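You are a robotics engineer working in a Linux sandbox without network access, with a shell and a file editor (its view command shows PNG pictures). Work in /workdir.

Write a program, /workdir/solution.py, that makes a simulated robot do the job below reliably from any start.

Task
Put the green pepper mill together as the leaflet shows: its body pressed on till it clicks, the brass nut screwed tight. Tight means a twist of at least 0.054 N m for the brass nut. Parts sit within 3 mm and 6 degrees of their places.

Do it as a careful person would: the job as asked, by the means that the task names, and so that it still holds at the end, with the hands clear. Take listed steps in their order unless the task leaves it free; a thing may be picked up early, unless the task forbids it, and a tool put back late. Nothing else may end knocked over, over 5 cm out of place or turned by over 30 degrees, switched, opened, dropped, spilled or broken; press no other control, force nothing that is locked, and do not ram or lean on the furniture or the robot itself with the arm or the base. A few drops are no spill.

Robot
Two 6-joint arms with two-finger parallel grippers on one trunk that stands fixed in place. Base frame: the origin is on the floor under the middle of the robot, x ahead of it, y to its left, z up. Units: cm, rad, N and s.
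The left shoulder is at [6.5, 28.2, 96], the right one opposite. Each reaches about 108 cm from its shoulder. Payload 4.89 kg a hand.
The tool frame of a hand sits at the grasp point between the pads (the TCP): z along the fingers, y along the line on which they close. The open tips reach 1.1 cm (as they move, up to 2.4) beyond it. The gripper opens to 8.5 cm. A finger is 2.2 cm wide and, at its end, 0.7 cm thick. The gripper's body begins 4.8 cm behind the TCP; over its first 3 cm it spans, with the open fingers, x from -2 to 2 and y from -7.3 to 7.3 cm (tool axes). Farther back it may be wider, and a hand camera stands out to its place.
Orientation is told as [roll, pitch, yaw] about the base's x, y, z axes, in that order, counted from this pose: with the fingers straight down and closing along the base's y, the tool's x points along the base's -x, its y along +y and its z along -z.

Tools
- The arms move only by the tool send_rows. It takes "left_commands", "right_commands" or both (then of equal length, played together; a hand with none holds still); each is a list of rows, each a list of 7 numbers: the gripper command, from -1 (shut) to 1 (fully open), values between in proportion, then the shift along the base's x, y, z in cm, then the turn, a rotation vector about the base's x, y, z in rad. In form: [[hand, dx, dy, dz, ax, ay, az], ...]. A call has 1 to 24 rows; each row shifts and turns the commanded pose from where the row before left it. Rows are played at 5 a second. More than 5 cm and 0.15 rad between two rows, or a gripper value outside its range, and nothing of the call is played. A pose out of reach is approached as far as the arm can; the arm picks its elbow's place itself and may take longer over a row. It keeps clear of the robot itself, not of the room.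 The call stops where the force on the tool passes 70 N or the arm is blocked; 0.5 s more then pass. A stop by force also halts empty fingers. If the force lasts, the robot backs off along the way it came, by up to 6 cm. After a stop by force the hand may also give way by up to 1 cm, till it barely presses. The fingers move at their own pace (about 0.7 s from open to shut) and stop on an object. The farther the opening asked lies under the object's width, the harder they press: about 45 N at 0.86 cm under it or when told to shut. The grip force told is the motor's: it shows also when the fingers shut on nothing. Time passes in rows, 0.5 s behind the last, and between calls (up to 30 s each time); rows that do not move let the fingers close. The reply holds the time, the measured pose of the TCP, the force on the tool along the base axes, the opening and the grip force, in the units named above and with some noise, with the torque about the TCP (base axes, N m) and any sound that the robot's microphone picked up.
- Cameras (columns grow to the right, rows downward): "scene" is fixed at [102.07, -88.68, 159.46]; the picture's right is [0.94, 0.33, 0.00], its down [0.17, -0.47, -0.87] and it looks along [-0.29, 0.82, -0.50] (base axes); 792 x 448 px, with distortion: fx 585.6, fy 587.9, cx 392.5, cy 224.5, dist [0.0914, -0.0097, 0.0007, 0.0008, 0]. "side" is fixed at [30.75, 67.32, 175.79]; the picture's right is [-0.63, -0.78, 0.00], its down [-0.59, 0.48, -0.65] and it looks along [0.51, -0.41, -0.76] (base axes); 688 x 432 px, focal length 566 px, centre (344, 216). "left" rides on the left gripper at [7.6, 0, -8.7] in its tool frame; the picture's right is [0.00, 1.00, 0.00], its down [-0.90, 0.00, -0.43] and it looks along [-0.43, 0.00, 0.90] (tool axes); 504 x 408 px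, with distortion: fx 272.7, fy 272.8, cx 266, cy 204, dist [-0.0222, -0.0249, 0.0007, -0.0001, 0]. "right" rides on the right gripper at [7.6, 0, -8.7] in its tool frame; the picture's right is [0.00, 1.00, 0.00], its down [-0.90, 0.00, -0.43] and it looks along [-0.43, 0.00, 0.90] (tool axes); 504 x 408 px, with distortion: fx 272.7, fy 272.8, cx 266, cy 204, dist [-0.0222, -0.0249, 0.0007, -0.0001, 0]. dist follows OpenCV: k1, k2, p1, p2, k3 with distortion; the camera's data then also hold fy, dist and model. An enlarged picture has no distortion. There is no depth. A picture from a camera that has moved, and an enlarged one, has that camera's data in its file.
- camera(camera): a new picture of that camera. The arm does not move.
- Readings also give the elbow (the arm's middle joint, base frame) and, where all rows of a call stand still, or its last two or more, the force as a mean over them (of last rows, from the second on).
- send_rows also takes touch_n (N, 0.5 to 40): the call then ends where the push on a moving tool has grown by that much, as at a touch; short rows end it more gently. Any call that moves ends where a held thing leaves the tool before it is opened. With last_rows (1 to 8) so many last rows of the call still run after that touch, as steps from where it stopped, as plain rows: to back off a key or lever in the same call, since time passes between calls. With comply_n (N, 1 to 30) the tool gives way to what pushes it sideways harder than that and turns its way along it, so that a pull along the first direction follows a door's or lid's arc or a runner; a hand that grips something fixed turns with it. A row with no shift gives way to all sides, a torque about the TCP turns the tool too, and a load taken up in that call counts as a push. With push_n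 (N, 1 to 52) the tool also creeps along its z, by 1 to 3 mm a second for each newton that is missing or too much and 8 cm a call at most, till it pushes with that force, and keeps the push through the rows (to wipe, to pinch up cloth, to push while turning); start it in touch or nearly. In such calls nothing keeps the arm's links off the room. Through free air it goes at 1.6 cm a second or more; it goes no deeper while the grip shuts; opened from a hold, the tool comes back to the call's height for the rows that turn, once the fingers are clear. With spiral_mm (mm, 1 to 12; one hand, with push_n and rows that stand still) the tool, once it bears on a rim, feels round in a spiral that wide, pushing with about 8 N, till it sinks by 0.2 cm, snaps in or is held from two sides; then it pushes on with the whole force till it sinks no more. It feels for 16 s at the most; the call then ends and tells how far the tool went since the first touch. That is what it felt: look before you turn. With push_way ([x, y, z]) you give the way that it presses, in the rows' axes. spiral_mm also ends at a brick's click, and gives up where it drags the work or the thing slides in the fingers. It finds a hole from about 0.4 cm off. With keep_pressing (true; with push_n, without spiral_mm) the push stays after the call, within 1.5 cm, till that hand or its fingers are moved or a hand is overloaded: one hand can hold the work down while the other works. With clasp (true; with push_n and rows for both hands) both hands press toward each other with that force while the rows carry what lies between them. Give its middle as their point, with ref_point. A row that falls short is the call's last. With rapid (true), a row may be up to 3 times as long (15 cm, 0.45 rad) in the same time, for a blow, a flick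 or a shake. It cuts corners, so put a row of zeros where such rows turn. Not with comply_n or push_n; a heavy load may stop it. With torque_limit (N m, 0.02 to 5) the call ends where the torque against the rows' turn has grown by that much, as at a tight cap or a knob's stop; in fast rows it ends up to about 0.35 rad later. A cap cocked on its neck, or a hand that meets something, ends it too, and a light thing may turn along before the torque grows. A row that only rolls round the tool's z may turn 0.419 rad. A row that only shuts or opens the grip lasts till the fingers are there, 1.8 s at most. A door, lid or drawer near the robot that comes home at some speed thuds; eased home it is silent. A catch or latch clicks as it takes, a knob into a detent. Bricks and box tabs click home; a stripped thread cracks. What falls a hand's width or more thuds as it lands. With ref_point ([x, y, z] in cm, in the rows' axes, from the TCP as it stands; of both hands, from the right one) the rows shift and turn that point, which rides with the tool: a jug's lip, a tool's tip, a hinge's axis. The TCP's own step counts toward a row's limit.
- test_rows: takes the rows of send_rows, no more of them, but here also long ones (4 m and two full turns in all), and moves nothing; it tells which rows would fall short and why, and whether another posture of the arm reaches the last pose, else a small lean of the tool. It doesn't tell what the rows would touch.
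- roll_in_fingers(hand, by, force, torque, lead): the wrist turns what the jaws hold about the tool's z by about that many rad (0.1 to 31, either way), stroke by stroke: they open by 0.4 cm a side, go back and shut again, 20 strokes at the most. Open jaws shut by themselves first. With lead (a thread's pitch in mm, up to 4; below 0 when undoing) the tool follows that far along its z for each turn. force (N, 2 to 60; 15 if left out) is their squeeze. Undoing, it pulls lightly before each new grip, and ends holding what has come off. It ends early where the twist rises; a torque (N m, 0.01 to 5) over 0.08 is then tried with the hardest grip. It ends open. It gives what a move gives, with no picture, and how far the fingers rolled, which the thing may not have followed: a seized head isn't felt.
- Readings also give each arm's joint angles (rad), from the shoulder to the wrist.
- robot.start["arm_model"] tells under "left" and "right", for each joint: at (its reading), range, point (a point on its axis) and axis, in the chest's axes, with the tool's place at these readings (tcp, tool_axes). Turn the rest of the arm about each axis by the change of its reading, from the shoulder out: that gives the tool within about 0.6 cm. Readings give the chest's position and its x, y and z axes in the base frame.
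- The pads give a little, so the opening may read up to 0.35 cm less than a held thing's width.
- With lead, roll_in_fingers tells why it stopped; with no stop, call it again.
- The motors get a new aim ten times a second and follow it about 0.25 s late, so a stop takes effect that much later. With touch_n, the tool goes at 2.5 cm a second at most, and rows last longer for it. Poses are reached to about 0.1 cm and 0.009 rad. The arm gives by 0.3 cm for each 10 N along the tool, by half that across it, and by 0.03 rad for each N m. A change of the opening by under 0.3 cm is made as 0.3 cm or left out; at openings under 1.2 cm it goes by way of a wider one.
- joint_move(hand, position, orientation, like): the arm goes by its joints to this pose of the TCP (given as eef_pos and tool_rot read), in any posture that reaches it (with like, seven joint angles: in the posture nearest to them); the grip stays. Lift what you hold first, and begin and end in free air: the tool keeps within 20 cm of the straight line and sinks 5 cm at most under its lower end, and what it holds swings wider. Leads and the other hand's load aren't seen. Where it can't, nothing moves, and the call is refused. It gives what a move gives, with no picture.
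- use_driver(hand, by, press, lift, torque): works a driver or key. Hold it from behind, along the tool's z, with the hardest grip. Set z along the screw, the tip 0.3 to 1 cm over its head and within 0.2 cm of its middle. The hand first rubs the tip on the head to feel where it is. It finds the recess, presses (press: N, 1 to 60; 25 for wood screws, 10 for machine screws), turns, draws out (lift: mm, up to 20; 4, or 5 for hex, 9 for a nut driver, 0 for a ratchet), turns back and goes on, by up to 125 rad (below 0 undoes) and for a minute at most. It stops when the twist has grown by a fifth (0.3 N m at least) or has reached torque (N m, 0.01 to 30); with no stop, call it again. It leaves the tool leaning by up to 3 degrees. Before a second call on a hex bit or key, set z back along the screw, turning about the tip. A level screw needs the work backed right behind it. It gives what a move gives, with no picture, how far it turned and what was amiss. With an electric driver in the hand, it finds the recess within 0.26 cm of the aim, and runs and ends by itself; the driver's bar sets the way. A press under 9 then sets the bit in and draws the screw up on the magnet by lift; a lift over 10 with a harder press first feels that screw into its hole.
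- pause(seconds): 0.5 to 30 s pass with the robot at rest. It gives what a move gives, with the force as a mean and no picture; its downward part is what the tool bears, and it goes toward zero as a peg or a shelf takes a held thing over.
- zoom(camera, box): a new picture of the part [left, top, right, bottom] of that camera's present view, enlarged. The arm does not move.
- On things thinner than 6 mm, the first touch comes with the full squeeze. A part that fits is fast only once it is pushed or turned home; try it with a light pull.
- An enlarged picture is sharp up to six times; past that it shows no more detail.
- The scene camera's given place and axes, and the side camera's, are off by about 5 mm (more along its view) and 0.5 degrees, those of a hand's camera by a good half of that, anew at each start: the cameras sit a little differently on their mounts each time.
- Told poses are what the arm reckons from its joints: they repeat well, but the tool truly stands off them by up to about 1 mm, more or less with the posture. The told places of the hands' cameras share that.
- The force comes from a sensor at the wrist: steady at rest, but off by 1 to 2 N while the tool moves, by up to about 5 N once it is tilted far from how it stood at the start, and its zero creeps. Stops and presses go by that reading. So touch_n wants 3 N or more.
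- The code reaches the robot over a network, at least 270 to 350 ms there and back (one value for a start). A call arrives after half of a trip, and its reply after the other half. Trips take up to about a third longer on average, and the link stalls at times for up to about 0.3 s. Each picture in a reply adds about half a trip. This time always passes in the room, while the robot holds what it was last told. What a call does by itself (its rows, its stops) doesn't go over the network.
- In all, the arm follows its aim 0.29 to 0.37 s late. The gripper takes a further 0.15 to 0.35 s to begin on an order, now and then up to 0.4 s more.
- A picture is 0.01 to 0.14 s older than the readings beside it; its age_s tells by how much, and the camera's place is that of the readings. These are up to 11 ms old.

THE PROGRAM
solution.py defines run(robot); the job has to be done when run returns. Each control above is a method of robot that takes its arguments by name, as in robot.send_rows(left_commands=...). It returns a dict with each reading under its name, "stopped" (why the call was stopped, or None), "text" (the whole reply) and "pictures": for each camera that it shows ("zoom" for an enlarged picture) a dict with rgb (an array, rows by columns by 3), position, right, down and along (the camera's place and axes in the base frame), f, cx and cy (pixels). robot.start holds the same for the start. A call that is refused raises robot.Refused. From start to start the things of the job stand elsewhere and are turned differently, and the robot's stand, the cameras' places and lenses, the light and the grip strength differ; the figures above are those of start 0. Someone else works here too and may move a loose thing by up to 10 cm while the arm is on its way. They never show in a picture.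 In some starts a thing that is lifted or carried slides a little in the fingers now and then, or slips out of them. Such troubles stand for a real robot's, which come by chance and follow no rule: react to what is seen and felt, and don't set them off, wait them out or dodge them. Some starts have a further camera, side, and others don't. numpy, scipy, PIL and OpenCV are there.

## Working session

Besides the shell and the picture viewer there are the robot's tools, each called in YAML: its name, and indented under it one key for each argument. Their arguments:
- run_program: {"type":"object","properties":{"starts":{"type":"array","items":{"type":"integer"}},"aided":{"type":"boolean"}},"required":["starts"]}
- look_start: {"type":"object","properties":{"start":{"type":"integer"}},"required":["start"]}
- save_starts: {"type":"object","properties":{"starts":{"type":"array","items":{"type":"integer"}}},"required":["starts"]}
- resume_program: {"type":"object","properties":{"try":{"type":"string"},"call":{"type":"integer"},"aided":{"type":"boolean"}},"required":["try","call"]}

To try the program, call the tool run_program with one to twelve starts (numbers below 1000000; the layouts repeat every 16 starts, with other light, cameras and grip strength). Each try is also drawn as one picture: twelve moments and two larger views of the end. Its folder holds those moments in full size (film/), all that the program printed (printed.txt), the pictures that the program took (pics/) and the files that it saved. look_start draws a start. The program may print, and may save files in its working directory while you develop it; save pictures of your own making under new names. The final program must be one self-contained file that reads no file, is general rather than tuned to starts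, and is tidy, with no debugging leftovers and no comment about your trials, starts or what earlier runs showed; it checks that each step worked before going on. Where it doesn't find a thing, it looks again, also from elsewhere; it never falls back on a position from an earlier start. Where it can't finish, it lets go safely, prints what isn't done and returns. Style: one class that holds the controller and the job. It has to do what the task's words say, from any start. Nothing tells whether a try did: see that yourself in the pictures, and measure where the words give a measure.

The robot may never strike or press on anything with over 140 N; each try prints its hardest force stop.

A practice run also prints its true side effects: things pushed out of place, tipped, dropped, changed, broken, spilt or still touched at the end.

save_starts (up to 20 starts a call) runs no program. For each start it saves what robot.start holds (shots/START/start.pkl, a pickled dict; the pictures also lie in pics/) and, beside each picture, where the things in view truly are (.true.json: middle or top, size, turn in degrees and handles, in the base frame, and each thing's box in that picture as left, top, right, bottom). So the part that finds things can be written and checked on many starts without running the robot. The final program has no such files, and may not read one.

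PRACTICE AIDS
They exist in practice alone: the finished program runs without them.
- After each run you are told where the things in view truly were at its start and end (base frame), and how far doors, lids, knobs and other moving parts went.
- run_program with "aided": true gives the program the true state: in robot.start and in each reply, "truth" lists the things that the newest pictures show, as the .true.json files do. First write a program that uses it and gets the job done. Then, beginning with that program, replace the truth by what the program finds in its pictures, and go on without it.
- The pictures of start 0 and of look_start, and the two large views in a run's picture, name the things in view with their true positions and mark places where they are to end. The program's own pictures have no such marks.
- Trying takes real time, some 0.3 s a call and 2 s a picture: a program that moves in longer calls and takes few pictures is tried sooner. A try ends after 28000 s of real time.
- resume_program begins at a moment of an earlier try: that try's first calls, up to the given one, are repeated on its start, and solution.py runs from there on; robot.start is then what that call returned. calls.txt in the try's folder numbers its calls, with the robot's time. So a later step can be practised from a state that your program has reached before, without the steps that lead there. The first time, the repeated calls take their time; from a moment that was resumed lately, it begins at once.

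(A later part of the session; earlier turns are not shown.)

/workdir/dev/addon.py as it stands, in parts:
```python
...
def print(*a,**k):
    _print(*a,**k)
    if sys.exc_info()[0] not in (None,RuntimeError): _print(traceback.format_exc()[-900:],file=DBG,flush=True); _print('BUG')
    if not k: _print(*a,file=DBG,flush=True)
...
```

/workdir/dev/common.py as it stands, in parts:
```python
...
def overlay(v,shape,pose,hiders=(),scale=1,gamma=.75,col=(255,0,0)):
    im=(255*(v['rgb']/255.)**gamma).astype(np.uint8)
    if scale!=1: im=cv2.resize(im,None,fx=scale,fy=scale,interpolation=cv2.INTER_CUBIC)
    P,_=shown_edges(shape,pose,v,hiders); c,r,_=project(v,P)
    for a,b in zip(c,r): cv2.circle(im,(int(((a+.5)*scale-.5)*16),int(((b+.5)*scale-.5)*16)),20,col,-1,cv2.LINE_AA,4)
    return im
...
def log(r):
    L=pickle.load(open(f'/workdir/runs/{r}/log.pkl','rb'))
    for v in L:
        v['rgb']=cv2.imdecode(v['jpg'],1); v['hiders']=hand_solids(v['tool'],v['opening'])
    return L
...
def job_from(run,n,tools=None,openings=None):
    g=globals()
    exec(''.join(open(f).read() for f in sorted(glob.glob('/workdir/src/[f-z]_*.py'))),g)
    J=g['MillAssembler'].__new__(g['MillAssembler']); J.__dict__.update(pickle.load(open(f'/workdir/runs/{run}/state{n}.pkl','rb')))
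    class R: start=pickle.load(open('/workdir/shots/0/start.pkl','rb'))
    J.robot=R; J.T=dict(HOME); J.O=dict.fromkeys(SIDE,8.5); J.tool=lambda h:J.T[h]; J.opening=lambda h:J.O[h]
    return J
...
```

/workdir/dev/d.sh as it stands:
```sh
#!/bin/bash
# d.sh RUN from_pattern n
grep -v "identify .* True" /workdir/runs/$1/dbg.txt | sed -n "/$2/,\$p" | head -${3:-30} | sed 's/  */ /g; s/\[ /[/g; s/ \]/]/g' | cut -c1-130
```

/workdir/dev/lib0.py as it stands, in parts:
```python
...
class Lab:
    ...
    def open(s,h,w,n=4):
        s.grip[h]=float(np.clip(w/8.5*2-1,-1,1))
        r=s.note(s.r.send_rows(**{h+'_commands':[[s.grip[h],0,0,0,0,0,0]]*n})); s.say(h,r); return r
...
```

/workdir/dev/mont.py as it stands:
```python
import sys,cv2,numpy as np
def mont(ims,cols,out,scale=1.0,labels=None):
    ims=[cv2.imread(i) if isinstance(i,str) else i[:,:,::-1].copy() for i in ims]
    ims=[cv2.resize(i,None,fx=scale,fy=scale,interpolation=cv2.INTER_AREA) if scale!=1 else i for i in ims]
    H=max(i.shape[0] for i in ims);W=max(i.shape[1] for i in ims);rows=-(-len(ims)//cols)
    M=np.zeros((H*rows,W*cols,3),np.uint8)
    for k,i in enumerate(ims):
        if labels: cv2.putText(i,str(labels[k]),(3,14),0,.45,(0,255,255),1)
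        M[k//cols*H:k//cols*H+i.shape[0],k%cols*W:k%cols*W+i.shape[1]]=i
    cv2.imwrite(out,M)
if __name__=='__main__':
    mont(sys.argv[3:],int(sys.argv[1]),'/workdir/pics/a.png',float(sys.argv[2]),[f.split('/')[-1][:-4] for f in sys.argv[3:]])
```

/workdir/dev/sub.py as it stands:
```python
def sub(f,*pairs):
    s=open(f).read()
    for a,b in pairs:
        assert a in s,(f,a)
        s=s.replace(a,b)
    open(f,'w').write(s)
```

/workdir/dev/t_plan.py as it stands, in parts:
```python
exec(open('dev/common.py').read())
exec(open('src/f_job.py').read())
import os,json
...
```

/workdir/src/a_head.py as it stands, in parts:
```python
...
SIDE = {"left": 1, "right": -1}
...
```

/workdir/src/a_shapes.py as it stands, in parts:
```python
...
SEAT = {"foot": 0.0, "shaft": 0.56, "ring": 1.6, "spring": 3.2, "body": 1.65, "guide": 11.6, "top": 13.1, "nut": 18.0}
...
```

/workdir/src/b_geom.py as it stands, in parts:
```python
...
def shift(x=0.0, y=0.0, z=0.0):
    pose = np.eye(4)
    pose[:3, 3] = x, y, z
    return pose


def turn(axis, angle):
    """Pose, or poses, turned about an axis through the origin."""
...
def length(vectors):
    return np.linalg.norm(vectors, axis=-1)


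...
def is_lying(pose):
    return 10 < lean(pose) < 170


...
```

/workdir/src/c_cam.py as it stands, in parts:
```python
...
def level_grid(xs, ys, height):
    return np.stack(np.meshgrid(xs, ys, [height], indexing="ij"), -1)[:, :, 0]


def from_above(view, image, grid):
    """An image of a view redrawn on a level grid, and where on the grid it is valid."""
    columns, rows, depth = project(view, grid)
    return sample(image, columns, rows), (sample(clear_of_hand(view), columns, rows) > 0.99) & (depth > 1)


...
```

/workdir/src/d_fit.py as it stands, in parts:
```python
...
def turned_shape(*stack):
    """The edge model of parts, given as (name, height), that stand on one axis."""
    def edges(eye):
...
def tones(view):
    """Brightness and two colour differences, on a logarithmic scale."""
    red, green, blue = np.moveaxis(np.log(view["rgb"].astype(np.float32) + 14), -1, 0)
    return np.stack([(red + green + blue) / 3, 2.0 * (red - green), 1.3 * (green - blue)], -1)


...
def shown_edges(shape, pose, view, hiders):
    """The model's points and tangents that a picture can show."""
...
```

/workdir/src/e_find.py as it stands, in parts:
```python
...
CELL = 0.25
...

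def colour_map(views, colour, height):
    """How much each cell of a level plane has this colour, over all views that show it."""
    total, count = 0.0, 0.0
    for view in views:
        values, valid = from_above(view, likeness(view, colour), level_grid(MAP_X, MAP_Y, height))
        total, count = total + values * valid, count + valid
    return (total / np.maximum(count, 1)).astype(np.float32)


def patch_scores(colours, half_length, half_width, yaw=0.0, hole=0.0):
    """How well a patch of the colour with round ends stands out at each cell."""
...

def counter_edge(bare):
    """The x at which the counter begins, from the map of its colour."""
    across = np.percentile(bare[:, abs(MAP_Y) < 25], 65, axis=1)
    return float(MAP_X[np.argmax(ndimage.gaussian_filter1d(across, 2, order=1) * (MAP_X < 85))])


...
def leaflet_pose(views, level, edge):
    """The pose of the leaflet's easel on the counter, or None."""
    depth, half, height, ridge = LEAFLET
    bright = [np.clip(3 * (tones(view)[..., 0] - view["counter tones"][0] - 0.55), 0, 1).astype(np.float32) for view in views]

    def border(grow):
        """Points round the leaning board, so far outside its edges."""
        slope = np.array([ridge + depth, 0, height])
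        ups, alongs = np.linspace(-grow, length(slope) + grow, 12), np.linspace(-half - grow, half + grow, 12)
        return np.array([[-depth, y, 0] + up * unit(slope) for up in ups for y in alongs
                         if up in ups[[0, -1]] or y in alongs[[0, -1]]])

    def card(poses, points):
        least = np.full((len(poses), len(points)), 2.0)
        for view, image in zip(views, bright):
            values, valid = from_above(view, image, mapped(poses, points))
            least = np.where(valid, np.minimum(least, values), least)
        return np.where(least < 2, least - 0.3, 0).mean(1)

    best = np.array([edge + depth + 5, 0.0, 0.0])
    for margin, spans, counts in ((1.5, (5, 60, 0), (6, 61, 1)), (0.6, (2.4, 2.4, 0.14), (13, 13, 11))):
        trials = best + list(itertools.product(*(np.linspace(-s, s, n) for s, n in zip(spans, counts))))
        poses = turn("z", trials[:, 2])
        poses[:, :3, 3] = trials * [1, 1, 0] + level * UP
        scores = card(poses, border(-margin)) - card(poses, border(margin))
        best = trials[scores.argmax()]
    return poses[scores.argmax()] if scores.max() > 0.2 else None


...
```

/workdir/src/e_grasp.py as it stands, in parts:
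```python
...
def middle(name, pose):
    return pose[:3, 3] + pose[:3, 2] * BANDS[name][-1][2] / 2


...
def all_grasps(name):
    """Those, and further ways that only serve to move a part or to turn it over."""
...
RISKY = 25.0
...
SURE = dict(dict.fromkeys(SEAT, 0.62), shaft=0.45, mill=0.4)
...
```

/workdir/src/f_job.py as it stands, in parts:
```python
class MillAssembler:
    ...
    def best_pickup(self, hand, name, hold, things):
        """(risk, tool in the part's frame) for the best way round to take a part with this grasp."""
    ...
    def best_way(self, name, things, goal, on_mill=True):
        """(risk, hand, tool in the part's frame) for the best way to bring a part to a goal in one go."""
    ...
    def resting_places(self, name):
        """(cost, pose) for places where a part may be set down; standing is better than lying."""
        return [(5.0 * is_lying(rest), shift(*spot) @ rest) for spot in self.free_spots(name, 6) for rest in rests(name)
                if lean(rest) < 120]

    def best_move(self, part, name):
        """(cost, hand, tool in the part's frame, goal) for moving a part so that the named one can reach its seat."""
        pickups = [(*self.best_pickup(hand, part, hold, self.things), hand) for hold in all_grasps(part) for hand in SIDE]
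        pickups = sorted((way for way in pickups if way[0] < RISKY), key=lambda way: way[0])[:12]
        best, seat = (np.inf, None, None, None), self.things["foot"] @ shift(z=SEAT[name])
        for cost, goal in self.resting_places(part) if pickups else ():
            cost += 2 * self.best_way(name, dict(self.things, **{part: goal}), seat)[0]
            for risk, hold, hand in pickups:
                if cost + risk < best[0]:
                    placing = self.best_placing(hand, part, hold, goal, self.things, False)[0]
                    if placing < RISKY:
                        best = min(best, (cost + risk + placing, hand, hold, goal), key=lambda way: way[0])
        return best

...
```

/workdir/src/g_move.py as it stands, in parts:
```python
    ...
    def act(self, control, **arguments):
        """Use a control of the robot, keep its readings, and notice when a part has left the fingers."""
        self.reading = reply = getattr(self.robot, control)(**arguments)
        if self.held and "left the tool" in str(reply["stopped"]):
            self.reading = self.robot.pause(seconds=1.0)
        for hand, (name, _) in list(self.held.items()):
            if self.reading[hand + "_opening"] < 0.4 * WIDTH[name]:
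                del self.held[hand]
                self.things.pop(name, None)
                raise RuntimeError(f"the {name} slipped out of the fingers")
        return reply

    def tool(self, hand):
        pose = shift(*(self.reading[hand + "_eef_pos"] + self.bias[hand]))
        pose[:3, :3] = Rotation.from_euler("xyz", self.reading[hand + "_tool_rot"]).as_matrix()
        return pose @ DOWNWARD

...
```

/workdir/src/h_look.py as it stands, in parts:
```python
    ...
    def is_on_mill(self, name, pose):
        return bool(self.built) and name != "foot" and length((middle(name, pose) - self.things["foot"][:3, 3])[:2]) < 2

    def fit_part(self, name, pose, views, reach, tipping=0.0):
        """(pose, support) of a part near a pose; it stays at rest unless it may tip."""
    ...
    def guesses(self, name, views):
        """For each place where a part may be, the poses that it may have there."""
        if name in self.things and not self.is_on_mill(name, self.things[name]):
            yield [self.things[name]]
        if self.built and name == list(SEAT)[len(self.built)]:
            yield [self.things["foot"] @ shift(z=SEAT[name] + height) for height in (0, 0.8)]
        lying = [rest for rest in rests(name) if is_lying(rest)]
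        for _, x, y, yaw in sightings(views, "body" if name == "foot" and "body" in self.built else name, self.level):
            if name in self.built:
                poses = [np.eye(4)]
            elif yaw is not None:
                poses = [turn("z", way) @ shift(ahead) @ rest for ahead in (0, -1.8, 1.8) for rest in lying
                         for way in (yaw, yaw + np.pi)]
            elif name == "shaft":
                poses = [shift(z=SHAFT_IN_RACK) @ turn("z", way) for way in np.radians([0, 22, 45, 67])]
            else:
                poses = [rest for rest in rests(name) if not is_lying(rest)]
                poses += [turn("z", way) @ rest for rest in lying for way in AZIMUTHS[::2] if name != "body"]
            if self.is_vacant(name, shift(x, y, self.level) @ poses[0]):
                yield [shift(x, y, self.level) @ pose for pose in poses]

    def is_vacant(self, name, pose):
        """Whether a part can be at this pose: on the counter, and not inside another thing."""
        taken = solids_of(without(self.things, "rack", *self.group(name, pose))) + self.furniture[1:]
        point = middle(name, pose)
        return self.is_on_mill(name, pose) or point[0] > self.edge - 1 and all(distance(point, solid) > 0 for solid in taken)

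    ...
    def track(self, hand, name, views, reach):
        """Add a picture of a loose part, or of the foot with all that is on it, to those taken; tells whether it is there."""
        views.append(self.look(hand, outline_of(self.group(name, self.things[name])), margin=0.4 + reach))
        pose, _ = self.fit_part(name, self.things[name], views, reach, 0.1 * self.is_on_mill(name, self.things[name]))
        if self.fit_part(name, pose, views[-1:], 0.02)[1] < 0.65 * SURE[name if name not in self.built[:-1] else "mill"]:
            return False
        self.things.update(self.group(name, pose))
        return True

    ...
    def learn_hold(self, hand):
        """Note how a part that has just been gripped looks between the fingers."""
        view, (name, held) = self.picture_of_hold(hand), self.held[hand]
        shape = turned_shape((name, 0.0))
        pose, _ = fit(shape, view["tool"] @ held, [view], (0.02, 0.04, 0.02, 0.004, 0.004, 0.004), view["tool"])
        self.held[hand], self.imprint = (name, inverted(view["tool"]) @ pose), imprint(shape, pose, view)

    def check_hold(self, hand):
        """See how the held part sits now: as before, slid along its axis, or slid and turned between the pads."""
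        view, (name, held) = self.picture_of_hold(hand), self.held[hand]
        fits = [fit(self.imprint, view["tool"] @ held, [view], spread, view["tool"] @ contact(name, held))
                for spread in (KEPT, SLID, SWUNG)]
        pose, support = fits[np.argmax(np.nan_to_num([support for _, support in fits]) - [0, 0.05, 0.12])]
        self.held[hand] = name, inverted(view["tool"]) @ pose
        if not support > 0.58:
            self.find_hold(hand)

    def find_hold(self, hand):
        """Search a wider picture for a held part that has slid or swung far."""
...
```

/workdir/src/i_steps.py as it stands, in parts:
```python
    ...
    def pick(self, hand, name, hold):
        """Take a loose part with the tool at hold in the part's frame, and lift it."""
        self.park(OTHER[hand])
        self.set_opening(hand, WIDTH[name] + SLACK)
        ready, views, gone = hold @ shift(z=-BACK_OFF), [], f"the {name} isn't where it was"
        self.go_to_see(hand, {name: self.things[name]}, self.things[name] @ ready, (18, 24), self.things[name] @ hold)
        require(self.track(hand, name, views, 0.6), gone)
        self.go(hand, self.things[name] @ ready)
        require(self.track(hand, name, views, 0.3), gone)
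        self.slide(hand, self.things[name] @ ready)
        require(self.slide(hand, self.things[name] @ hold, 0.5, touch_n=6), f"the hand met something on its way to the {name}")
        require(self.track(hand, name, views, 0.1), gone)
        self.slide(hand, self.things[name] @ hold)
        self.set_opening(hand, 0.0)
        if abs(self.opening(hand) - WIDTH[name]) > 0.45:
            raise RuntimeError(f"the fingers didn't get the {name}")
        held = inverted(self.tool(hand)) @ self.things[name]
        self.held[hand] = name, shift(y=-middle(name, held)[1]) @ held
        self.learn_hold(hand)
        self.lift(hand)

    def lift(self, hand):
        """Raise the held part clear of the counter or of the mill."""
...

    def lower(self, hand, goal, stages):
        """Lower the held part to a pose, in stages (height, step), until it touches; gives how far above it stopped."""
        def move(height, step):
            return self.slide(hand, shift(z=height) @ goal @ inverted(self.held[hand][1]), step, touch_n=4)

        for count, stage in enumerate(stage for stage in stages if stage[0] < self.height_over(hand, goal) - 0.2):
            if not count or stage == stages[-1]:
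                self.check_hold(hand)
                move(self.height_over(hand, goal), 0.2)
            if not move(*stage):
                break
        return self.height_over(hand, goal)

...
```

View /workdir/pics/a.png

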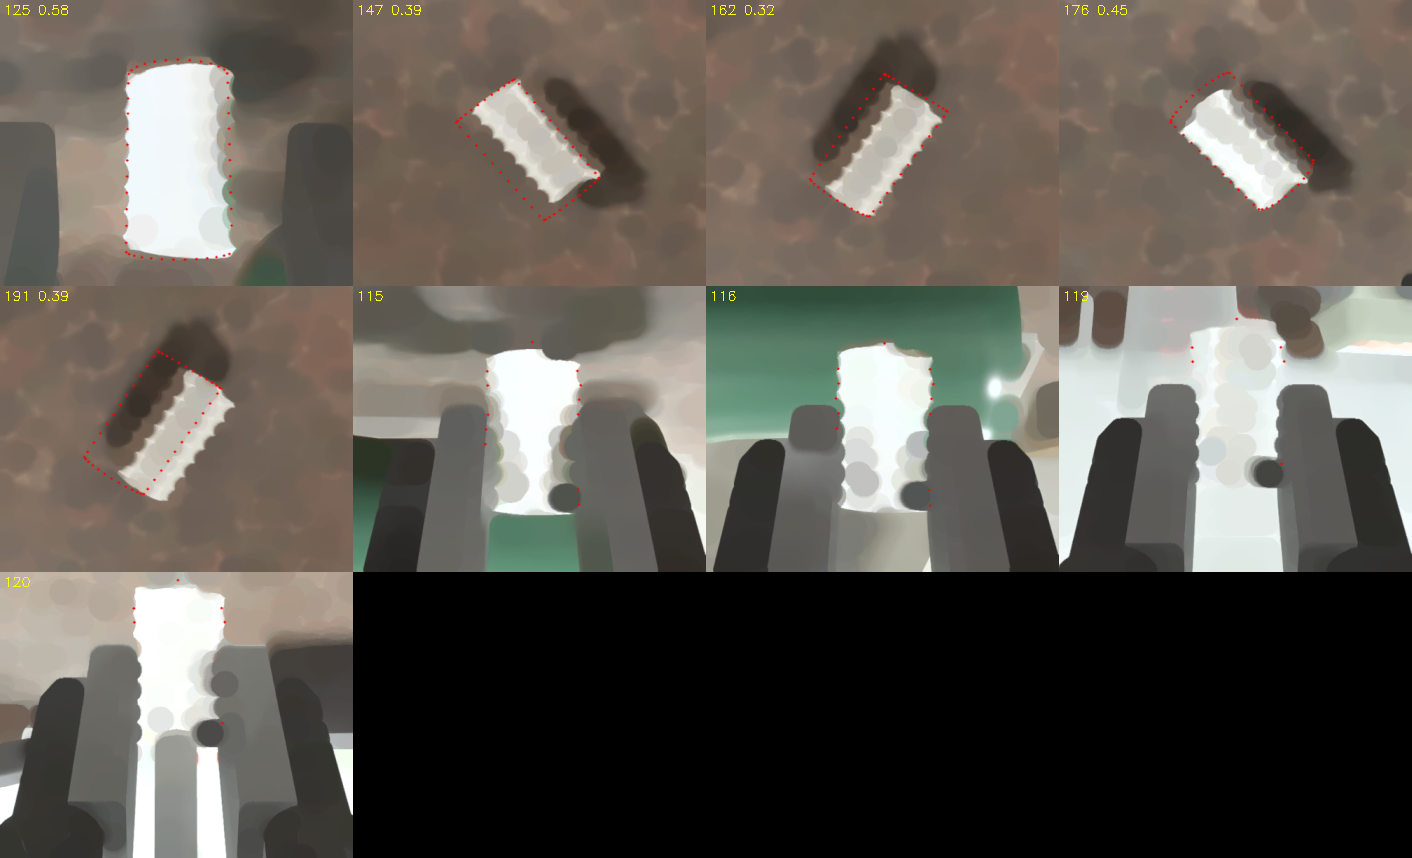

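```bash
cd /workdir && cat > /tmp/t.py <<'E'
exec(open('/workdir/dev/common.py').read())
R={}
for r in [f'027_start{s}' for s in (1,5,6,7,8)]+['026_start0','026_start2']:
    L=log(r); J=job_from(r,sorted(int(f.split('state')[1][:-4]) for f in glob.glob(f'/workdir/runs/{r}/state*'))[0])
    for k,v in enumerate(L):
        b=v['built']
        if 0<len(b)<8 and (v['tag']=='is_seated' or v['tag']=='track' and v['held']):
            i=len(b)+(v['tag']=='is_seated')
            if i>7: continue
            name=list(SEAT)[i]; J.things=dict(v['things']); J.built=b; J.held={}
            best=0
            for h in (0,.8):
                p=J.things['foot']@shift(z=SEAT[name]+h)
                if v['tag']=='is_seated' and len(shown_edges(turned_shape((name,0.)),p,v,())[0])<40: continue
                for sh in (1,.5): p,s=J.fit_part(name,p,[v],sh*.6,.15)
                best=max(best,np.nan_to_num(s))
            R.setdefault(name,[]).append(best)
for n,x in R.items(): print(n,np.sort(x)[::-1][:10])
E
python /tmp/t.py
```

```text
shaft [0.48 0.45 0.45 0.45 0.43 0.41 0.39 0.39 0.38 0.36]
ring [0.58 0.55 0.55 0.55 0.54 0.53 0.52 0.51 0.5  0.49]
spring [0.49 0.41 0.41 0.4  0.35 0.34 0.34 0.33 0.33 0.31]
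body [0.32 0.32 0.31 0.29 0.28 0.26 0.25 0.25 0.24 0.2 ]
guide [0.78 0.68 0.47 0.4  0.38 0.37 0.36 0.34 0.33 0.32]
top [0.62 0.58 0.58 0.54 0.51 0.49 0.48 0.45 0.43 0.43]
nut [0.67 0.64 0.63 0.53 0.44 0.4  0.33 0.33 0.32 0.31]
```

```bash
cd /workdir && cat > /tmp/e.py <<'E'
import sys,re; sys.path.insert(0,'/workdir/dev')
from sub import sub
sub('src/g_move.py',
('''        for hand, (name, _) in list(self.held.items()):
''','''        for hand, (name, held) in list(self.held.items()):
'''),
('''                self.things.pop(name, None)
''','''                self.things.pop(name, None)
                if self.is_on_mill(name, self.tool(hand) @ held):
                    self.things[name] = self.things["foot"] @ shift(z=SEAT[name])
'''))
sub('src/h_look.py',
('''        if name in self.things and not self.is_on_mill(name, self.things[name]):
            yield [self.things[name]]
        if self.built and name == list(SEAT)[len(self.built)]:
            yield [self.things["foot"] @ shift(z=SEAT[name] + height) for height in (0, 0.8)]
''','''        on_mill = name in self.things and self.is_on_mill(name, self.things[name])
        if name in self.things and not on_mill:
            yield [self.things[name]]
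'''),
('''                yield [shift(x, y, self.level) @ pose for pose in poses]
''','''                yield [shift(x, y, self.level) @ pose for pose in poses]
        if on_mill:
            yield [self.things["foot"] @ shift(z=SEAT[name] + height) for height in (0, 0.8)]
'''),
('''            if self.is_vacant(name, shift(x, y, self.level) @ poses[0]):
''','''            place = shift(x, y, self.level) @ poses[0]
            if self.is_vacant(name, place) and not self.is_on_mill(name, place):
'''),
('''        pose, _ = self.fit_part(name, self.things[name], views, reach, 0.1 * self.is_on_mill(name, self.things[name]))
        if self.fit_part(name, pose, views[-1:], 0.02)[1] < 0.65 * SURE[name if name not in self.built[:-1] else "mill"]:
''','''        if name == "spring" and is_lying(self.things[name]):
            pose, support = fit_coils(self.things[name], views[-1], reach + 0.3)
        else:
            pose, _ = self.fit_part(name, self.things[name], views, reach, 0.1 * self.is_on_mill(name, self.things[name]))
            _, support = self.fit_part(name, pose, views[-1:], 0.02)
        if support < 0.65 * SURE[name if name not in self.built[:-1] else "mill"]:
'''),
("margin=0.4 + reach))","margin=0.6 + reach))"),
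('''        """Note how a part that has just been gripped looks between the fingers."""
''','''        """Note how a part that has just been gripped looks between the fingers."""
        if self.held[hand][0] == "spring":
            return
'''),
('''slid and turned between the pads."""
''','''slid and turned between the pads."""
        if self.held[hand][0] == "spring":
            return
'''))
sub('src/e_find.py',
('''def counter_edge(bare):''','''def fit_coils(pose, view, reach):
    """(pose, support) of a lying spring, from the bright patch of its coils, which are too alike to serve as edges."""
    scale, centre = 2.5, middle("spring", pose)
    steps, yaws = np.arange(-35, 36) * CELL / scale, np.radians(np.arange(-30, 31, 3)) + np.arctan2(pose[1, 2], pose[0, 2])
    size = 2 * int(0.2 * view["f"] / length(centre - view["pose"][:3, 3])) + 1
    bright = cv2.morphologyEx(brightness(view, 0.2), cv2.MORPH_CLOSE, cv2.getStructuringElement(cv2.MORPH_ELLIPSE, (size, size)))
    patch, _ = from_above(view, bright, level_grid(centre[0] + steps, centre[1] + steps, centre[2]))
    scores = np.array([patch_scores(patch, 1.3 * scale, 0.6 * scale, yaw) for yaw in yaws])
    scores *= np.hypot(steps[:, None], steps) < 2 * reach
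    k, i, j = np.unravel_index(scores.argmax(), scores.shape)
    return shift(*centre + [steps[i], steps[j], 0]) @ turn("z", yaws[k] - yaws.mean()) @ shift(*-centre) @ pose, scores.max()


def counter_edge(bare):'''),
('''def colour_map(''','''def brightness(view, least):
    """Near 1 where a picture is brighter than the counter by more than least, else 0."""
    return np.clip(3 * (tones(view)[..., 0] - view["counter tones"][0] - least), 0, 1).astype(np.float32)


def colour_map('''),
('''[np.clip(3 * (tones(view)[..., 0] - view["counter tones"][0] - 0.55), 0, 1).astype(np.float32) for view in views]''','[brightness(view, 0.55) for view in views]'))
sub('src/f_job.py',
('''        pickups = [(*self.best_pickup(hand, part, hold, self.things), hand) for hold in all_grasps(part) for hand in SIDE]
        pickups = sorted((way for way in pickups if way[0] < RISKY), key=lambda way: way[0])[:12]
        best, seat = (np.inf, None, None, None), self.things["foot"] @ shift(z=SEAT[name])
        for cost, goal in self.resting_places(part) if pickups else ():
            cost += 2 * self.best_way(name, dict(self.things, **{part: goal}), seat)[0]
            for risk, hold, hand in pickups:
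''','''        pickups, hemmed_in = self.pickups(part, self.things), not self.pickups(name, self.things)
        best, seat = (np.inf, None, None, None), self.things["foot"] @ shift(z=SEAT[name])
        for cost, goal in self.resting_places(part) if pickups else ():
            things = dict(self.things, **{part: goal})
            onward = self.best_way(name, things, seat)[0]
            helps = part == name or onward < RISKY or hemmed_in and self.pickups(name, things)
            cost += 2 * onward
            for risk, hold, hand in pickups[:12] if helps else ():
'''),
('''    def best_move(self''','''    def pickups(self, name, things):
        """(risk, tool in the part's frame, hand) for all ways to take a part, the best first."""
        ways = [(*self.best_pickup(hand, name, hold, things), hand) for hold in all_grasps(name) for hand in SIDE]
        return sorted((way for way in ways if way[0] < RISKY), key=lambda way: way[0])

    def best_move(self'''))
sub('src/i_steps.py',("            self.find_hold(hand)\n","            self.check_hold(hand)\n"),("            self.lift(hand)\n            self.check_hold(hand)\n            self.put_on","            self.lift(hand)\n            self.put_on"))
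E
python /tmp/e.py; cat > /tmp/t.py <<'E'
exec(open('/workdir/dev/common.py').read())
L=log('029_start4'); ims=[]
for k in (138,147,162,176,191,123):
    v=L[k]; p=L[147 if k==138 else k]['things']['spring']
    for d in ((0,0,0),(.4,-.3,.3)):
        q=shift(*middle('spring',p)+[d[0],d[1],0])@turn('z',d[2])@shift(*-middle('spring',p))@p
        if k==123: q=shift(*middle('spring',p)+[3,0,-.5])@turn('y',1.57)
        a,s=fit_coils(q,v,.9); print(k,middle('spring',a)-v['truth']['spring']['centre'],a[:3,2],round(s,2))
    ims.append(overlay(v,turned_shape(('spring',0.)),a))
mont(ims,6,'/workdir/pics/a.png',.5)
E
python /tmp/t.py; ./build.sh dev
```

```text
138 [0.58 0.08 0.  ] [0.86 0.5  0.  ] 0.89
138 [0.68 0.18 0.  ] [0.84 0.54 0.  ] 0.89
147 [-0.02 -0.02  0.  ] [0.84 0.55 0.  ] 0.89
147 [-0.02 -0.02  0.  ] [0.84 0.54 0.  ] 0.89
162 [-0.05 -0.12 -0.05] [-0.84 -0.55  0.  ] 0.89
162 [-0.05 -0.12 -0.05] [-0.85 -0.53  0.  ] 0.89
176 [ 0.29 -0.24 -0.02] [0.84 0.55 0.  ] 0.97
176 [ 0.29 -0.24 -0.02] [0.87 0.49 0.  ] 0.98
191 [-0.07 -0.13 -0.05] [-0.84 -0.55  0.  ] 0.89
191 [-0.07 -0.13 -0.05] [-0.81 -0.58  0.  ] 0.88
123 [ 2.53  0.55 -0.66] [ 1. -0.  0.] 0.14
123 [ 2.53  0.55 -0.66] [ 1. -0.  0.] 0.14
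1805 solution.py
```

View /workdir/pics/a.png

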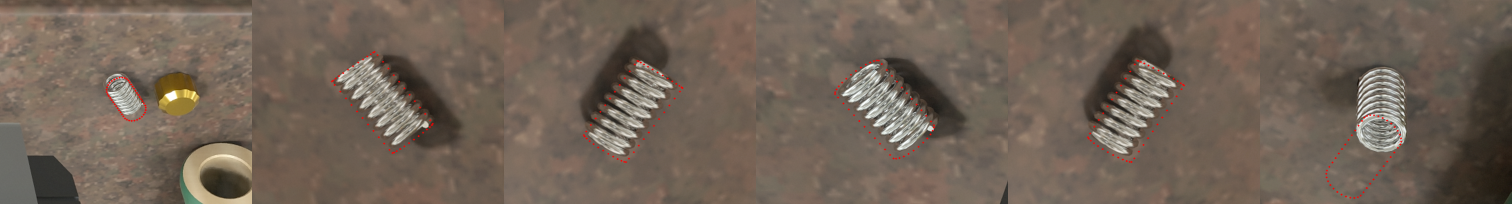

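run_program:
  starts: [9,10,11,12,13,14,15]
  aided: true

```text
start 9: the program ran to its end; ended at 1160 s after 707 calls; force stops 0; side effects: none; picture: runs/030_start9/film.png
truly, at the start (base frame, cm): mill foot middle [65.4, 13.0, 91.3], turned 62.0 degrees; mill shaft middle [73.6, -5.0, 99.7], turned -122.0 degrees; grinding ring middle [57.2, 14.9, 90.9], turned 162.0 degrees; mill spring middle [72.6, 2.9, 91.2], turned 71.0 degrees; shaft guide middle [64.1, 0.4, 91.3], turned 71.0 degrees; green mill top middle [65.6, 22.3, 92.2], turned 9.0 degrees; green mill body middle [74.7, 21.1, 95.6], turned -87.0 degrees; brass nut middle [57.5, 4.0, 90.8], turned -60.0 degrees; leaflet middle [68.0, 49.0, 103.3], turned -90.0 degrees
truly, at the end (base frame, cm): mill foot middle [65.5, -10.0, 91.3], turned 2.0 degrees; mill shaft middle [65.5, -10.0, 99.6], turned -167.0 degrees; grinding ring middle [65.4, -9.9, 92.5], turned 164.0 degrees; mill spring middle [64.4, -10.3, 94.6], turned 144.0 degrees; shaft guide middle [64.1, 0.4, 91.3], turned 71.0 degrees; green mill top middle [65.6, 22.3, 92.2], turned 9.0 degrees; green mill body middle [64.0, 10.6, 95.6], turned -123.0 degrees; brass nut middle [57.5, 4.0, 90.8], turned -60.0 degrees; leaflet middle [68.0, 49.0, 103.3], turned -90.0 degrees; dish cloth middle [66.7, -28.2, 90.1], its own corners [[54.6, -15.8, 90.3], [54.1, -39.4, 90.1], [78.0, -40.1, 90.1], [78.5, -16.4, 90.1]], 100% lying open
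truly, parts that move: salt mill nut turns from 0 (shut) to 180 (open) degrees: 0 at the start, 0 to 0 on the way, 0 at the end; salt mill head turns from 0 (shut) to 360 (open) degrees: 0 at the start, 0 to 0 on the way, 0 at the end; kettle switch turns from 0 (shut) to 14 (open) degrees: 0 at the start, 0 to 0 on the way, 0 at the end
Trouble: the body stays 14.9 cm above its seat.
Trouble: the body stays 14.9 cm above its seat.
Trouble: the body stays 2.1 cm above its seat.
Trouble: the body stays 2.1 cm above its seat.
Trouble: the body stays 2.2 cm above its seat.
Trouble: the body stays 2.1 cm above its seat.
Trouble: the body stays 2.1 cm above its seat.
Trouble: the body stays 2.1 cm above its seat.
Trouble: the body stays 2.1 cm above its seat.
Trouble: the body stays 2.1 cm above its seat.
Not done: put on the body, press the body home, put on the guide, put on the top, put on the nut, tighten the nut.

start 10: the program ran to its end; ended at 803 s after 348 calls; force stops 0; side effects: none; picture: runs/030_start10/film.png
truly, at the start (base frame, cm): mill foot middle [63.8, -3.9, 91.3], turned 6.0 degrees; mill shaft middle [79.4, -3.7, 99.7], turned -109.0 degrees; grinding ring middle [62.1, 15.1, 90.9], turned 112.0 degrees; mill spring middle [66.5, -18.5, 91.2], turned 66.0 degrees; shaft guide middle [64.1, 3.9, 91.3], turned 87.0 degrees; green mill top middle [71.9, 13.9, 92.2], turned 121.0 degrees; green mill body middle [80.0, 14.0, 95.6], turned -90.0 degrees; brass nut middle [74.1, 5.2, 90.8], turned -17.0 degrees; leaflet middle [71.4, 42.8, 103.3], turned -88.0 degrees; shaft rack middle [79.4, -3.7, 90.9], turned -109.0 degrees; salt mill nut middle [98.0, 39.0, 108.4], turned to 0.0 degrees (shut 0.0, open 180.0);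 salt mill head middle [98.0, 39.0, 105.2], turned to 0.0 degrees (shut 0.0, open 360.0)
truly, at the end (base frame, cm): mill foot middle [63.8, -3.9, 91.3], turned 6.0 degrees; mill shaft middle [63.8, -3.9, 99.6], turned -131.0 degrees; grinding ring middle [63.8, -3.9, 92.5], turned 110.0 degrees; mill spring middle [63.8, -4.0, 94.4], turned 57.0 degrees; shaft guide middle [63.8, -3.9, 102.9], turned 147.0 degrees; green mill top middle [63.8, -3.9, 105.3], turned 49.0 degrees; green mill body middle [63.8, -3.9, 97.2], turned -149.0 degrees; brass nut middle [63.8, -3.9, 108.3], turned -177.0 degrees; leaflet middle [71.4, 42.8, 103.3], turned -88.0 degrees
truly, parts that move: salt mill nut turns from 0 (shut) to 180 (open) degrees: 0 at the start, 0 to 0 on the way, 0 at the end; salt mill head turns from 0 (shut) to 360 (open) degrees: 0 at the start, 0 to 0 on the way, 0 at the end
Trouble: the spring isn't where it was.
Trouble: the top isn't where it was.

start 11: the program ran to its end; ended at 771 s after 322 calls; force stops 0; side effects: none; picture: runs/030_start11/film.png
truly, at the start (base frame, cm): mill foot middle [81.4, -1.0, 91.3], turned 13.0 degrees; mill shaft middle [87.2, -10.2, 99.7], turned -80.0 degrees; grinding ring middle [73.1, -7.8, 90.9], turned -121.0 degrees; mill spring middle [77.9, -15.4, 91.2], turned -49.0 degrees; shaft guide middle [74.7, 15.3, 91.3], turned -6.0 degrees; green mill top middle [72.1, 6.4, 92.2], turned 54.0 degrees; green mill body middle [84.7, 13.9, 92.7], turned -120.0 degrees; brass nut middle [87.1, -17.9, 90.8], turned 90.0 degrees; leaflet middle [81.4, 43.7, 103.3], turned -90.0 degrees
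truly, at the end (base frame, cm): mill foot middle [73.1, -1.2, 91.3], turned 33.0 degrees; mill shaft middle [73.1, -1.2, 99.6], turned -55.0 degrees; grinding ring middle [73.1, -1.2, 92.5], turned -144.0 degrees; mill spring middle [73.1, -1.2, 94.4], turned -44.0 degrees; shaft guide middle [73.1, -1.2, 102.9], turned -78.0 degrees; green mill top middle [73.1, -1.2, 105.3], turned 125.0 degrees; green mill body middle [73.1, -1.2, 97.2], turned 150.0 degrees; brass nut middle [73.1, -1.2, 108.3], turned -170.0 degrees
truly, parts that move: kitchen scale tare button slides from 0 (shut) to 2 (open) mm: -0 at the start, -0 to -0 on the way, -0 at the end; salt mill head turns from 0 (shut) to 360 (open) degrees: 0 at the start, 0 to 0 on the way, 0 at the end; salt mill nut turns from 0 (shut) to 180 (open) degrees: 0 at the start, 0 to 0 on the way, 0 at the end

start 12: the program ran to its end; ended at 745 s after 327 calls; force stops 0; side effects: none; picture: runs/030_start12/film.png
truly, at the start (base frame, cm): mill foot middle [81.8, 9.9, 91.3], turned -166.0 degrees; mill shaft middle [89.0, 0.4, 99.7], turned -81.0 degrees; grinding ring middle [77.9, -1.7, 90.9], turned 16.0 degrees; mill spring middle [76.8, -6.9, 91.2], turned 176.0 degrees; shaft guide middle [72.2, 12.0, 91.3], turned 12.0 degrees; green mill top middle [76.9, 24.4, 92.2], turned 68.0 degrees; green mill body middle [89.7, 22.4, 95.6], turned -94.0 degrees; brass nut middle [86.5, -8.3, 90.8], turned -61.0 degrees; dish cloth middle [81.7, -23.2, 90.1], its own corners [[69.6, -10.8, 90.3], [69.1, -34.5, 90.1], [93.0, -35.1, 90.1], [93.5, -11.4, 90.1]], 100% lying open
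truly, at the end (base frame, cm): mill foot middle [73.6, 4.6, 91.3], turned -31.0 degrees; mill shaft middle [73.6, 4.6, 99.6], turned -59.0 degrees; grinding ring middle [73.7, 4.5, 92.5], turned -30.0 degrees; mill spring middle [73.5, 4.5, 94.4], turned 179.0 degrees; shaft guide middle [73.6, 4.5, 102.9], turned 59.0 degrees; green mill top middle [73.6, 4.6, 105.3], turned 32.0 degrees; green mill body middle [73.6, 4.6, 97.2], turned -139.0 degrees; brass nut middle [73.6, 4.6, 108.3], turned -91.0 degrees
truly, parts that move: kitchen scale tare button slides from 0 (shut) to 2 (open) mm: -0 at the start, -0 to -0 on the way, -0 at the end; kettle switch turns from 0 (shut) to 14 (open) degrees: 0 at the start, 0 to 0 on the way, 0 at the end; salt mill head turns from 0 (shut) to 360 (open) degrees: 0 at the start, 0 to 0 on the way, 0 at the end; salt mill nut turns from 0 (shut) to 180 (open) degrees: 0 at the start, 0 to 0 on the way, 0 at the end

start 13: the program ran to its end; ended at 1110 s after 527 calls; force stops 0; side effects: none; picture: runs/030_start13/film.png
truly, at the start (base frame, cm): mill foot middle [81.6, 1.8, 91.3], turned 61.0 degrees; mill shaft middle [85.2, -11.8, 99.7], turned -90.0 degrees; grinding ring middle [75.4, -14.4, 90.9], turned 110.0 degrees; mill spring middle [67.5, 7.6, 91.2], turned 136.0 degrees; shaft guide middle [68.8, 13.7, 91.3], turned 69.0 degrees; green mill top middle [71.7, -5.2, 92.2], turned 33.0 degrees; green mill body middle [79.4, 14.1, 92.7], turned -53.0 degrees; brass nut middle [68.3, 3.0, 90.8], turned -119.0 degrees; leaflet middle [76.9, 44.3, 103.3], turned -90.0 degrees
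truly, at the end (base frame, cm): mill foot middle [68.3, -12.6, 91.3], turned 117.0 degrees; mill shaft middle [68.3, -12.6, 99.6], turned -78.0 degrees; grinding ring middle [68.3, -12.6, 92.5], turned 34.0 degrees; mill spring middle [68.2, -12.6, 94.4], turned 77.0 degrees; shaft guide middle [68.3, -12.6, 102.9], turned 57.0 degrees; green mill top middle [68.3, -12.6, 105.3], turned -168.0 degrees; green mill body middle [68.3, -12.6, 97.2], turned 136.0 degrees; brass nut middle [68.3, -12.6, 108.3], turned 58.0 degrees
truly, parts that move: salt mill head turns from 0 (shut) to 360 (open) degrees: 0 at the start, 0 to 0 on the way, 0 at the end; kettle switch turns from 0 (shut) to 14 (open) degrees: 0 at the start, 0 to 0 on the way, 0 at the end; kitchen scale tare button slides from 0 (shut) to 2 (open) mm: -0 at the start, -0 to -0 on the way, -0 at the end
Trouble: the foot isn't where it was.
Trouble: the spring isn't where it was.
Trouble: the spring isn't where it was.
Trouble: the spring isn't where it was.
Trouble: the spring stays 14.9 cm above its seat.
Trouble: the spring stays 14.9 cm above its seat.

start 14: the program ran to its end; ended at 913 s after 405 calls; force stops 0; side effects: none; picture: runs/030_start14/film.png
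truly, at the start (base frame, cm): mill foot middle [85.7, 5.9, 91.3], turned -87.0 degrees; mill shaft middle [86.0, -5.0, 99.7], turned -64.0 degrees; grinding ring middle [73.5, -10.5, 90.9], turned 54.0 degrees; mill spring middle [79.5, -14.3, 91.2], turned 60.0 degrees; shaft guide middle [74.6, 2.0, 91.3], turned -92.0 degrees; green mill top middle [76.1, 16.8, 92.2], turned -19.0 degrees; green mill body middle [85.1, 16.5, 92.7], turned 83.0 degrees; brass nut middle [78.8, 10.5, 90.8], turned 86.0 degrees; leaflet middle [81.0, 44.6, 103.3], turned -94.0 degrees
truly, at the end (base frame, cm): mill foot middle [72.2, -4.1, 91.3], turned -117.0 degrees; mill shaft middle [72.2, -4.0, 99.6], turned -64.0 degrees; grinding ring middle [72.1, -4.1, 92.5], turned -20.0 degrees; mill spring middle [72.1, -4.1, 94.4], turned 37.0 degrees; shaft guide middle [72.1, -4.0, 102.9], turned -9.0 degrees; green mill top middle [72.2, -4.0, 105.3], turned -151.0 degrees; green mill body middle [72.2, -4.1, 97.2], turned -163.0 degrees; brass nut middle [72.2, -4.0, 108.3], turned 102.0 degrees
truly, parts that move: salt mill head turns from 0 (shut) to 360 (open) degrees: 0 at the start, 0 to 0 on the way, 0 at the end; salt mill nut turns from 0 (shut) to 180 (open) degrees: 0 at the start, 0 to 0 on the way, 0 at the end; kitchen scale tare button slides from 0 (shut) to 2 (open) mm: -0 at the start, -0 to -0 on the way, -0 at the end
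Trouble: the left arm can't go there.
Trouble: the top slipped out of the fingers.

start 15: the program ran to its end; ended at 771 s after 325 calls; force stops 0; side effects: none; picture: runs/030_start15/film.png
truly, at the start (base frame, cm): mill foot middle [77.7, -9.0, 91.3], turned -4.0 degrees; mill shaft middle [79.8, -17.5, 99.7], turned -90.0 degrees; grinding ring middle [68.9, -26.8, 90.9], turned 148.0 degrees; mill spring middle [69.3, -2.4, 91.2], turned -173.0 degrees; shaft guide middle [62.4, -14.7, 91.3], turned -97.0 degrees; green mill top middle [68.7, 7.4, 92.2], turned 8.0 degrees; green mill body middle [78.1, 6.9, 92.7], turned -175.0 degrees; brass nut middle [71.1, -18.0, 90.8], turned 110.0 degrees; dish cloth middle [71.7, -43.2, 90.1], its own corners [[59.6, -30.8, 90.3], [59.1, -54.4, 90.1], [83.0, -55.1, 90.1], [83.5, -31.4, 90.1]], 100% lying open; shaft rack middle [79.8, -17.5, 90.9], turned -90.0 degrees
truly, at the end (base frame, cm): mill foot middle [77.7, -9.0, 91.3], turned -4.0 degrees; mill shaft middle [77.7, -9.1, 99.6], turned -75.0 degrees; grinding ring middle [77.8, -9.0, 92.5], turned -167.0 degrees; mill spring middle [77.7, -9.1, 94.4], turned -174.0 degrees; shaft guide middle [77.7, -9.1, 102.9], turned -98.0 degrees; green mill top middle [77.7, -9.1, 105.3], turned -76.0 degrees; green mill body middle [77.7, -9.0, 97.2], turned -165.0 degrees; brass nut middle [77.7, -9.1, 108.3], turned 122.0 degrees; leaflet middle [71.1, 33.1, 103.3], turned -90.0 degrees
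truly, parts that move: salt mill nut turns from 0 (shut) to 180 (open) degrees: 0 at the start, 0 to 0 on the way, 0 at the end; salt mill head turns from 0 (shut) to 360 (open) degrees: 0 at the start, 0 to 0 on the way, 0 at the end; kitchen scale tare button slides from 0 (shut) to 2 (open) mm: -0 at the start, -0 to -0 on the way, -0 at the end; kettle switch turns from 0 (shut) to 14 (open) degrees: 0 at the start, 0 to 0 on the way, 0 at the end
```

```bash
cd /workdir
dev/d.sh 030_start9 "== add spring" 26; echo; dev/d.sh 030_start13 "== add spring" 60 | grep -v "track foot"| cut -c1-110; grep -B3 "Trouble" runs/030_start1[04]/dbg.txt -h | sed 's/  */ /g' | cut -c1-110;  grep -B3 "Trouble: the foot" runs/030_start13/dbg.txt -h | sed 's/  */ /g' | cut -c1-110
```

```text
[120|215] == add spring
[120|215] pick spring right tilt 42 world 42 [72.57 3.61 93.02]
 track spring #49 [0.5 0.5] err[0.4 -1.05 -0.25] lean 0/0
 track spring #50 [0.58 0.71] err[0.41 -0.93 -0.27] lean 0/0
 track spring #51 [0.59 0.62] err[0.41 -0.91 -0.23] lean 0/0
 opening 1.48 30.0
 hold #51 [] [0. 0. 0.] 0.0 err[0.46 -0.84 -0.23] lean 0/1
 track foot #52 [0.42 0.42] err[-0.06 -0.14 0.18] lean 0/0
 track foot #53 [0.38 0.38] err[0.03 -0.16 0.1] lean 0/0
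 hold #53 [] [0. 0. 0.] 0.0 err[0.78 -0.03 -0.2] lean 0/0
 [141|254] lowered, short 15.02 [1.7, -1.2, 1.1] [65.53 -10.16 93.3]
 hold #53 [] [0. 0. 0.] 0.0 err[0.87 0.05 -0.21] lean 0/1
 hold #53 [] [0. 0. 0.] 0.0 err[0.78 0.04 -0.24] lean 0/0
 [147|272] lowered, short -0.14 [1.8, -0.8, 1.3] [65.53 -10.16 93.3]
 [150|275] seated spring True #54 [0.65] err[0.83 0.04 -0.1] lean 0/0
[150|275] == add body
[150|275] pick body left tilt 50 world 50 [74.34 20.89 96.72]
 track body #55 [0.79 0.79] err[0.11 0.07 -0.04] lean 0/0
 track body #56 [0.77 0.82] err[0.1 0.04 -0.03] lean 0/0
 track body #57 [0.75 0.78] err[0.1 0.05 -0.03] lean 0/0
 opening 4.2 29.6
 hold #59 [0.83 0.84 0.86] [0. -0. 0.] 0.1 err[0.04 -0.01 -0.09] lean 0/0
 track foot #60 [0.38 0.38] err[0.05 0.05 0.03] lean 0/0
 track foot #61 [0.35 0.39] err[0.03 0.05 0.02] lean 0/0
 hold #62 [0.88 0.89 0.9] [-0. 0.01 -0.] 0.0 err[0.04 0.04 -0.02] lean 0/0
 [175|322] lowered, short 14.82 [1.1, -1.6, 2.5] [65.53 -9.95 91.67]

[147|259] == add spring
[147|259] pick spring left tilt 42 world 42 [67.64 8.8 93.08]
 track spring #64 [0.74 0.73] err[0.62 -0.38 -0.27] lean 0/0
 track spring #65 [0.49 0.22] err[0.62 -0.38 -0.27] lean 0/0
Trouble: the spring isn't where it was.
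[173|301] pick spring left tilt 42 world 42 [67.73 8.85 92.97]
 track spring #77 [0.73 0.71] err[0.43 -0.27 -0.26] lean 0/0
 track spring #78 [0.5 0.22] err[0.43 -0.27 -0.26] lean 0/0
Trouble: the spring isn't where it was.
[199|346] pick spring left tilt 42 world 42 [67.52 8.47 93.]
 track spring #90 [0.75 0.75] err[0.71 -0.45 -0.36] lean 0/0
 track spring #91 [0.49 0.24] err[0.71 -0.45 -0.36] lean 0/0
Trouble: the spring isn't where it was.
[224|387] pick spring right tilt 42 world 42 [67.57 7.33 92.92]
 track spring #103 [0.81 0.82] err[0.35 0.55 -0.4] lean 0/0
 track spring #104 [0.67 0.67] err[0.33 0.51 -0.34] lean 0/0
 track spring #105 [0.59 0.46] err[0.34 0.51 -0.35] lean 0/0
 opening 1.36 31.2
 hold #105 [] [0. 0. 0.] 0.0 err[0.45 0.66 -0.4] lean 0/0
 hold #107 [] [0. 0. 0.] 0.0 err[0.67 0.27 -0.36] lean 0/0
 [244|425] lowered, short 14.91 [-1.0, 0.5, 0.1] [68.49 -12.41 93.28]
 hold #107 [] [0. 0. 0.] 0.0 err[0.77 0.3 -0.39] lean 0/0
 [247|430] lowered, short 14.91 [-0.9, -1.1, 0.3] [68.49 -12.41 93.28]
 hold #107 [] [0. 0. 0.] 0.0 err[0.68 0.25 -0.32] lean 0/0
 [250|434] lowered, short 14.92 [-1.5, -0.8, -0.3] [68.56 -12.49 93.28]
 hold #107 [] [0. 0. 0.] 0.0 err[0.72 0.28 -0.39] lean 0/0
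 [253|439] lowered, short 14.91 [-1.2, 0.0, 0.2] [68.42 -12.34 93.28]
 hold #107 [] [0. 0. 0.] 0.0 err[0.76 0.34 -0.41] lean 0/0
 [256|443] lowered, short 14.94 [-0.9, -0.1, 0.2] [68.56 -12.35 93.28]
 hold #107 [] [0. 0. 0.] 0.0 err[0.71 0.32 -0.43] lean 0/0
 [259|448] lowered, short 14.91 [-1.2, -0.6, 0.7] [68.42 -12.48 93.28]
Trouble: the spring stays 14.9 cm above its seat.
 hold #107 [] [0. 0. 0.] 0.0 err[0.74 0.31 -0.29] lean 0/1
 hold #109 [] [0. 0. 0.] 0.0 err[0.72 0.28 -0.33] lean 0/0
 [270|466] lowered, short 14.93 [-1.3, -0.8, 0.5] [68.49 -12.44 93.28]
 hold #109 [] [0. 0. 0.] 0.0 err[0.71 0.29 -0.39] lean 0/0
 [273|471] lowered, short 14.92 [-1.0, 0.5, 0.8] [68.49 -12.44 93.28]
 hold #109 [] [0. 0. 0.] 0.0 err[0.67 0.31 -0.35] lean 0/0
 [276|476] lowered, short 14.94 [-0.7, 0.1, 0.8] [68.57 -12.51 93.28]
 hold #109 [] [0. 0. 0.] 0.0 err[0.71 0.33 -0.38] lean 0/0
 [279|480] lowered, short 14.95 [-0.9, 0.0, -0.8] [68.42 -12.37 93.28]
 hold #109 [] [0. 0. 0.] 0.0 err[0.75 0.28 -0.39] lean 0/0
 [282|485] lowered, short 14.94 [-1.3, -0.2, 0.5] [68.56 -12.36 93.28]
 hold #109 [] [0. 0. 0.] 0.0 err[0.72 0.33 -0.33] lean 0/0
 [285|489] lowered, short 14.94 [-1.2, -0.2, 0.3] [68.42 -12.51 93.28]
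Trouble: the spring stays 14.9 cm above its seat.
 hold #109 [] [0. 0. 0.] 0.0 err[0.73 0.33 -0.33] lean 0/1
 hold #109 [] [0. 0. 0.] 0.0 err[0.73 0.33 -0.33] lean 0/1
 hold #109 [] [0. 0. 0.] 0.0 err[0.66 0.44 -0.33] lean 0/0
 hold #109 [] [0. 0. 0.] 0.0 err[0.68 0.48 -0.31] lean 0/1
 [292|504] lowered, short -0.46 [-1.3, -0.2, 1.2] [73.5 7.75 90.14]
 track spring #110 [0.81 0.77] err[0.67 0.37 -0.14] lean 0/0
[314|538] pick spring right tilt 42 world 42 [72.56 6.98 92.96]
 track spring #122 [0.81 0.81] err[0.53 0.35 -0.4] lean 0/0
 track spring #123 [0.67 0.66] err[0.56 0.34 -0.42] lean 0/0
 track spring #124 [0.59 0.43] err[0.56 0.35 -0.42] lean 0/0
[97|175] pick spring right tilt 42 world 42 [ 66.04 -18.91 93.19]
 track spring #42 [0.76 0.71] err[ 0.55 0.36 -0.21] lean 0/0
 track spring #43 [0.49 0.28] err[ 0.55 0.36 -0.21] lean 0/0
Trouble: the spring isn't where it was.
--
[225|410] pick top left tilt 0 world 0 [72.11 13.79 93.15]
 track top #83 [0.78 0.79] err[0.08 0.04 0.2 ] lean 0/0
 track top #84 [0.45 0.11] err[-6.12 -1.66 0.2 ] lean 0/0
Trouble: the top isn't where it was.
--
[144|260] == add body
[144|260] pick body left tilt 130 world 39 [84.98 16.54 93.52]
 track body #54 [0.67 0.67] err[ 0.01 -0.03 0.01] lean 91/91
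Trouble: the left arm can't go there.
--
 track top #98 [0.72 0.72] err[0.01 0.04 0.06] lean 0/0
 track top #99 [0.7 0.69] err[0.02 0.04 0.06] lean 0/0
 stopped send_rows stopped in row 3 (left hand): the held thing left the tool; the commanded pose is now the m
Trouble: the top slipped out of the fingers.
[34|55] pick foot left tilt 0 world 0 [81.61 1.91 94.03]
 track foot #20 [0.76 0.76] err[-0.02 0.13 0.13] lean 0/0
 track foot #21 [0.41 0.06] err[-5.42 -0.67 0.13] lean 0/0
Trouble: the foot isn't where it was.
```

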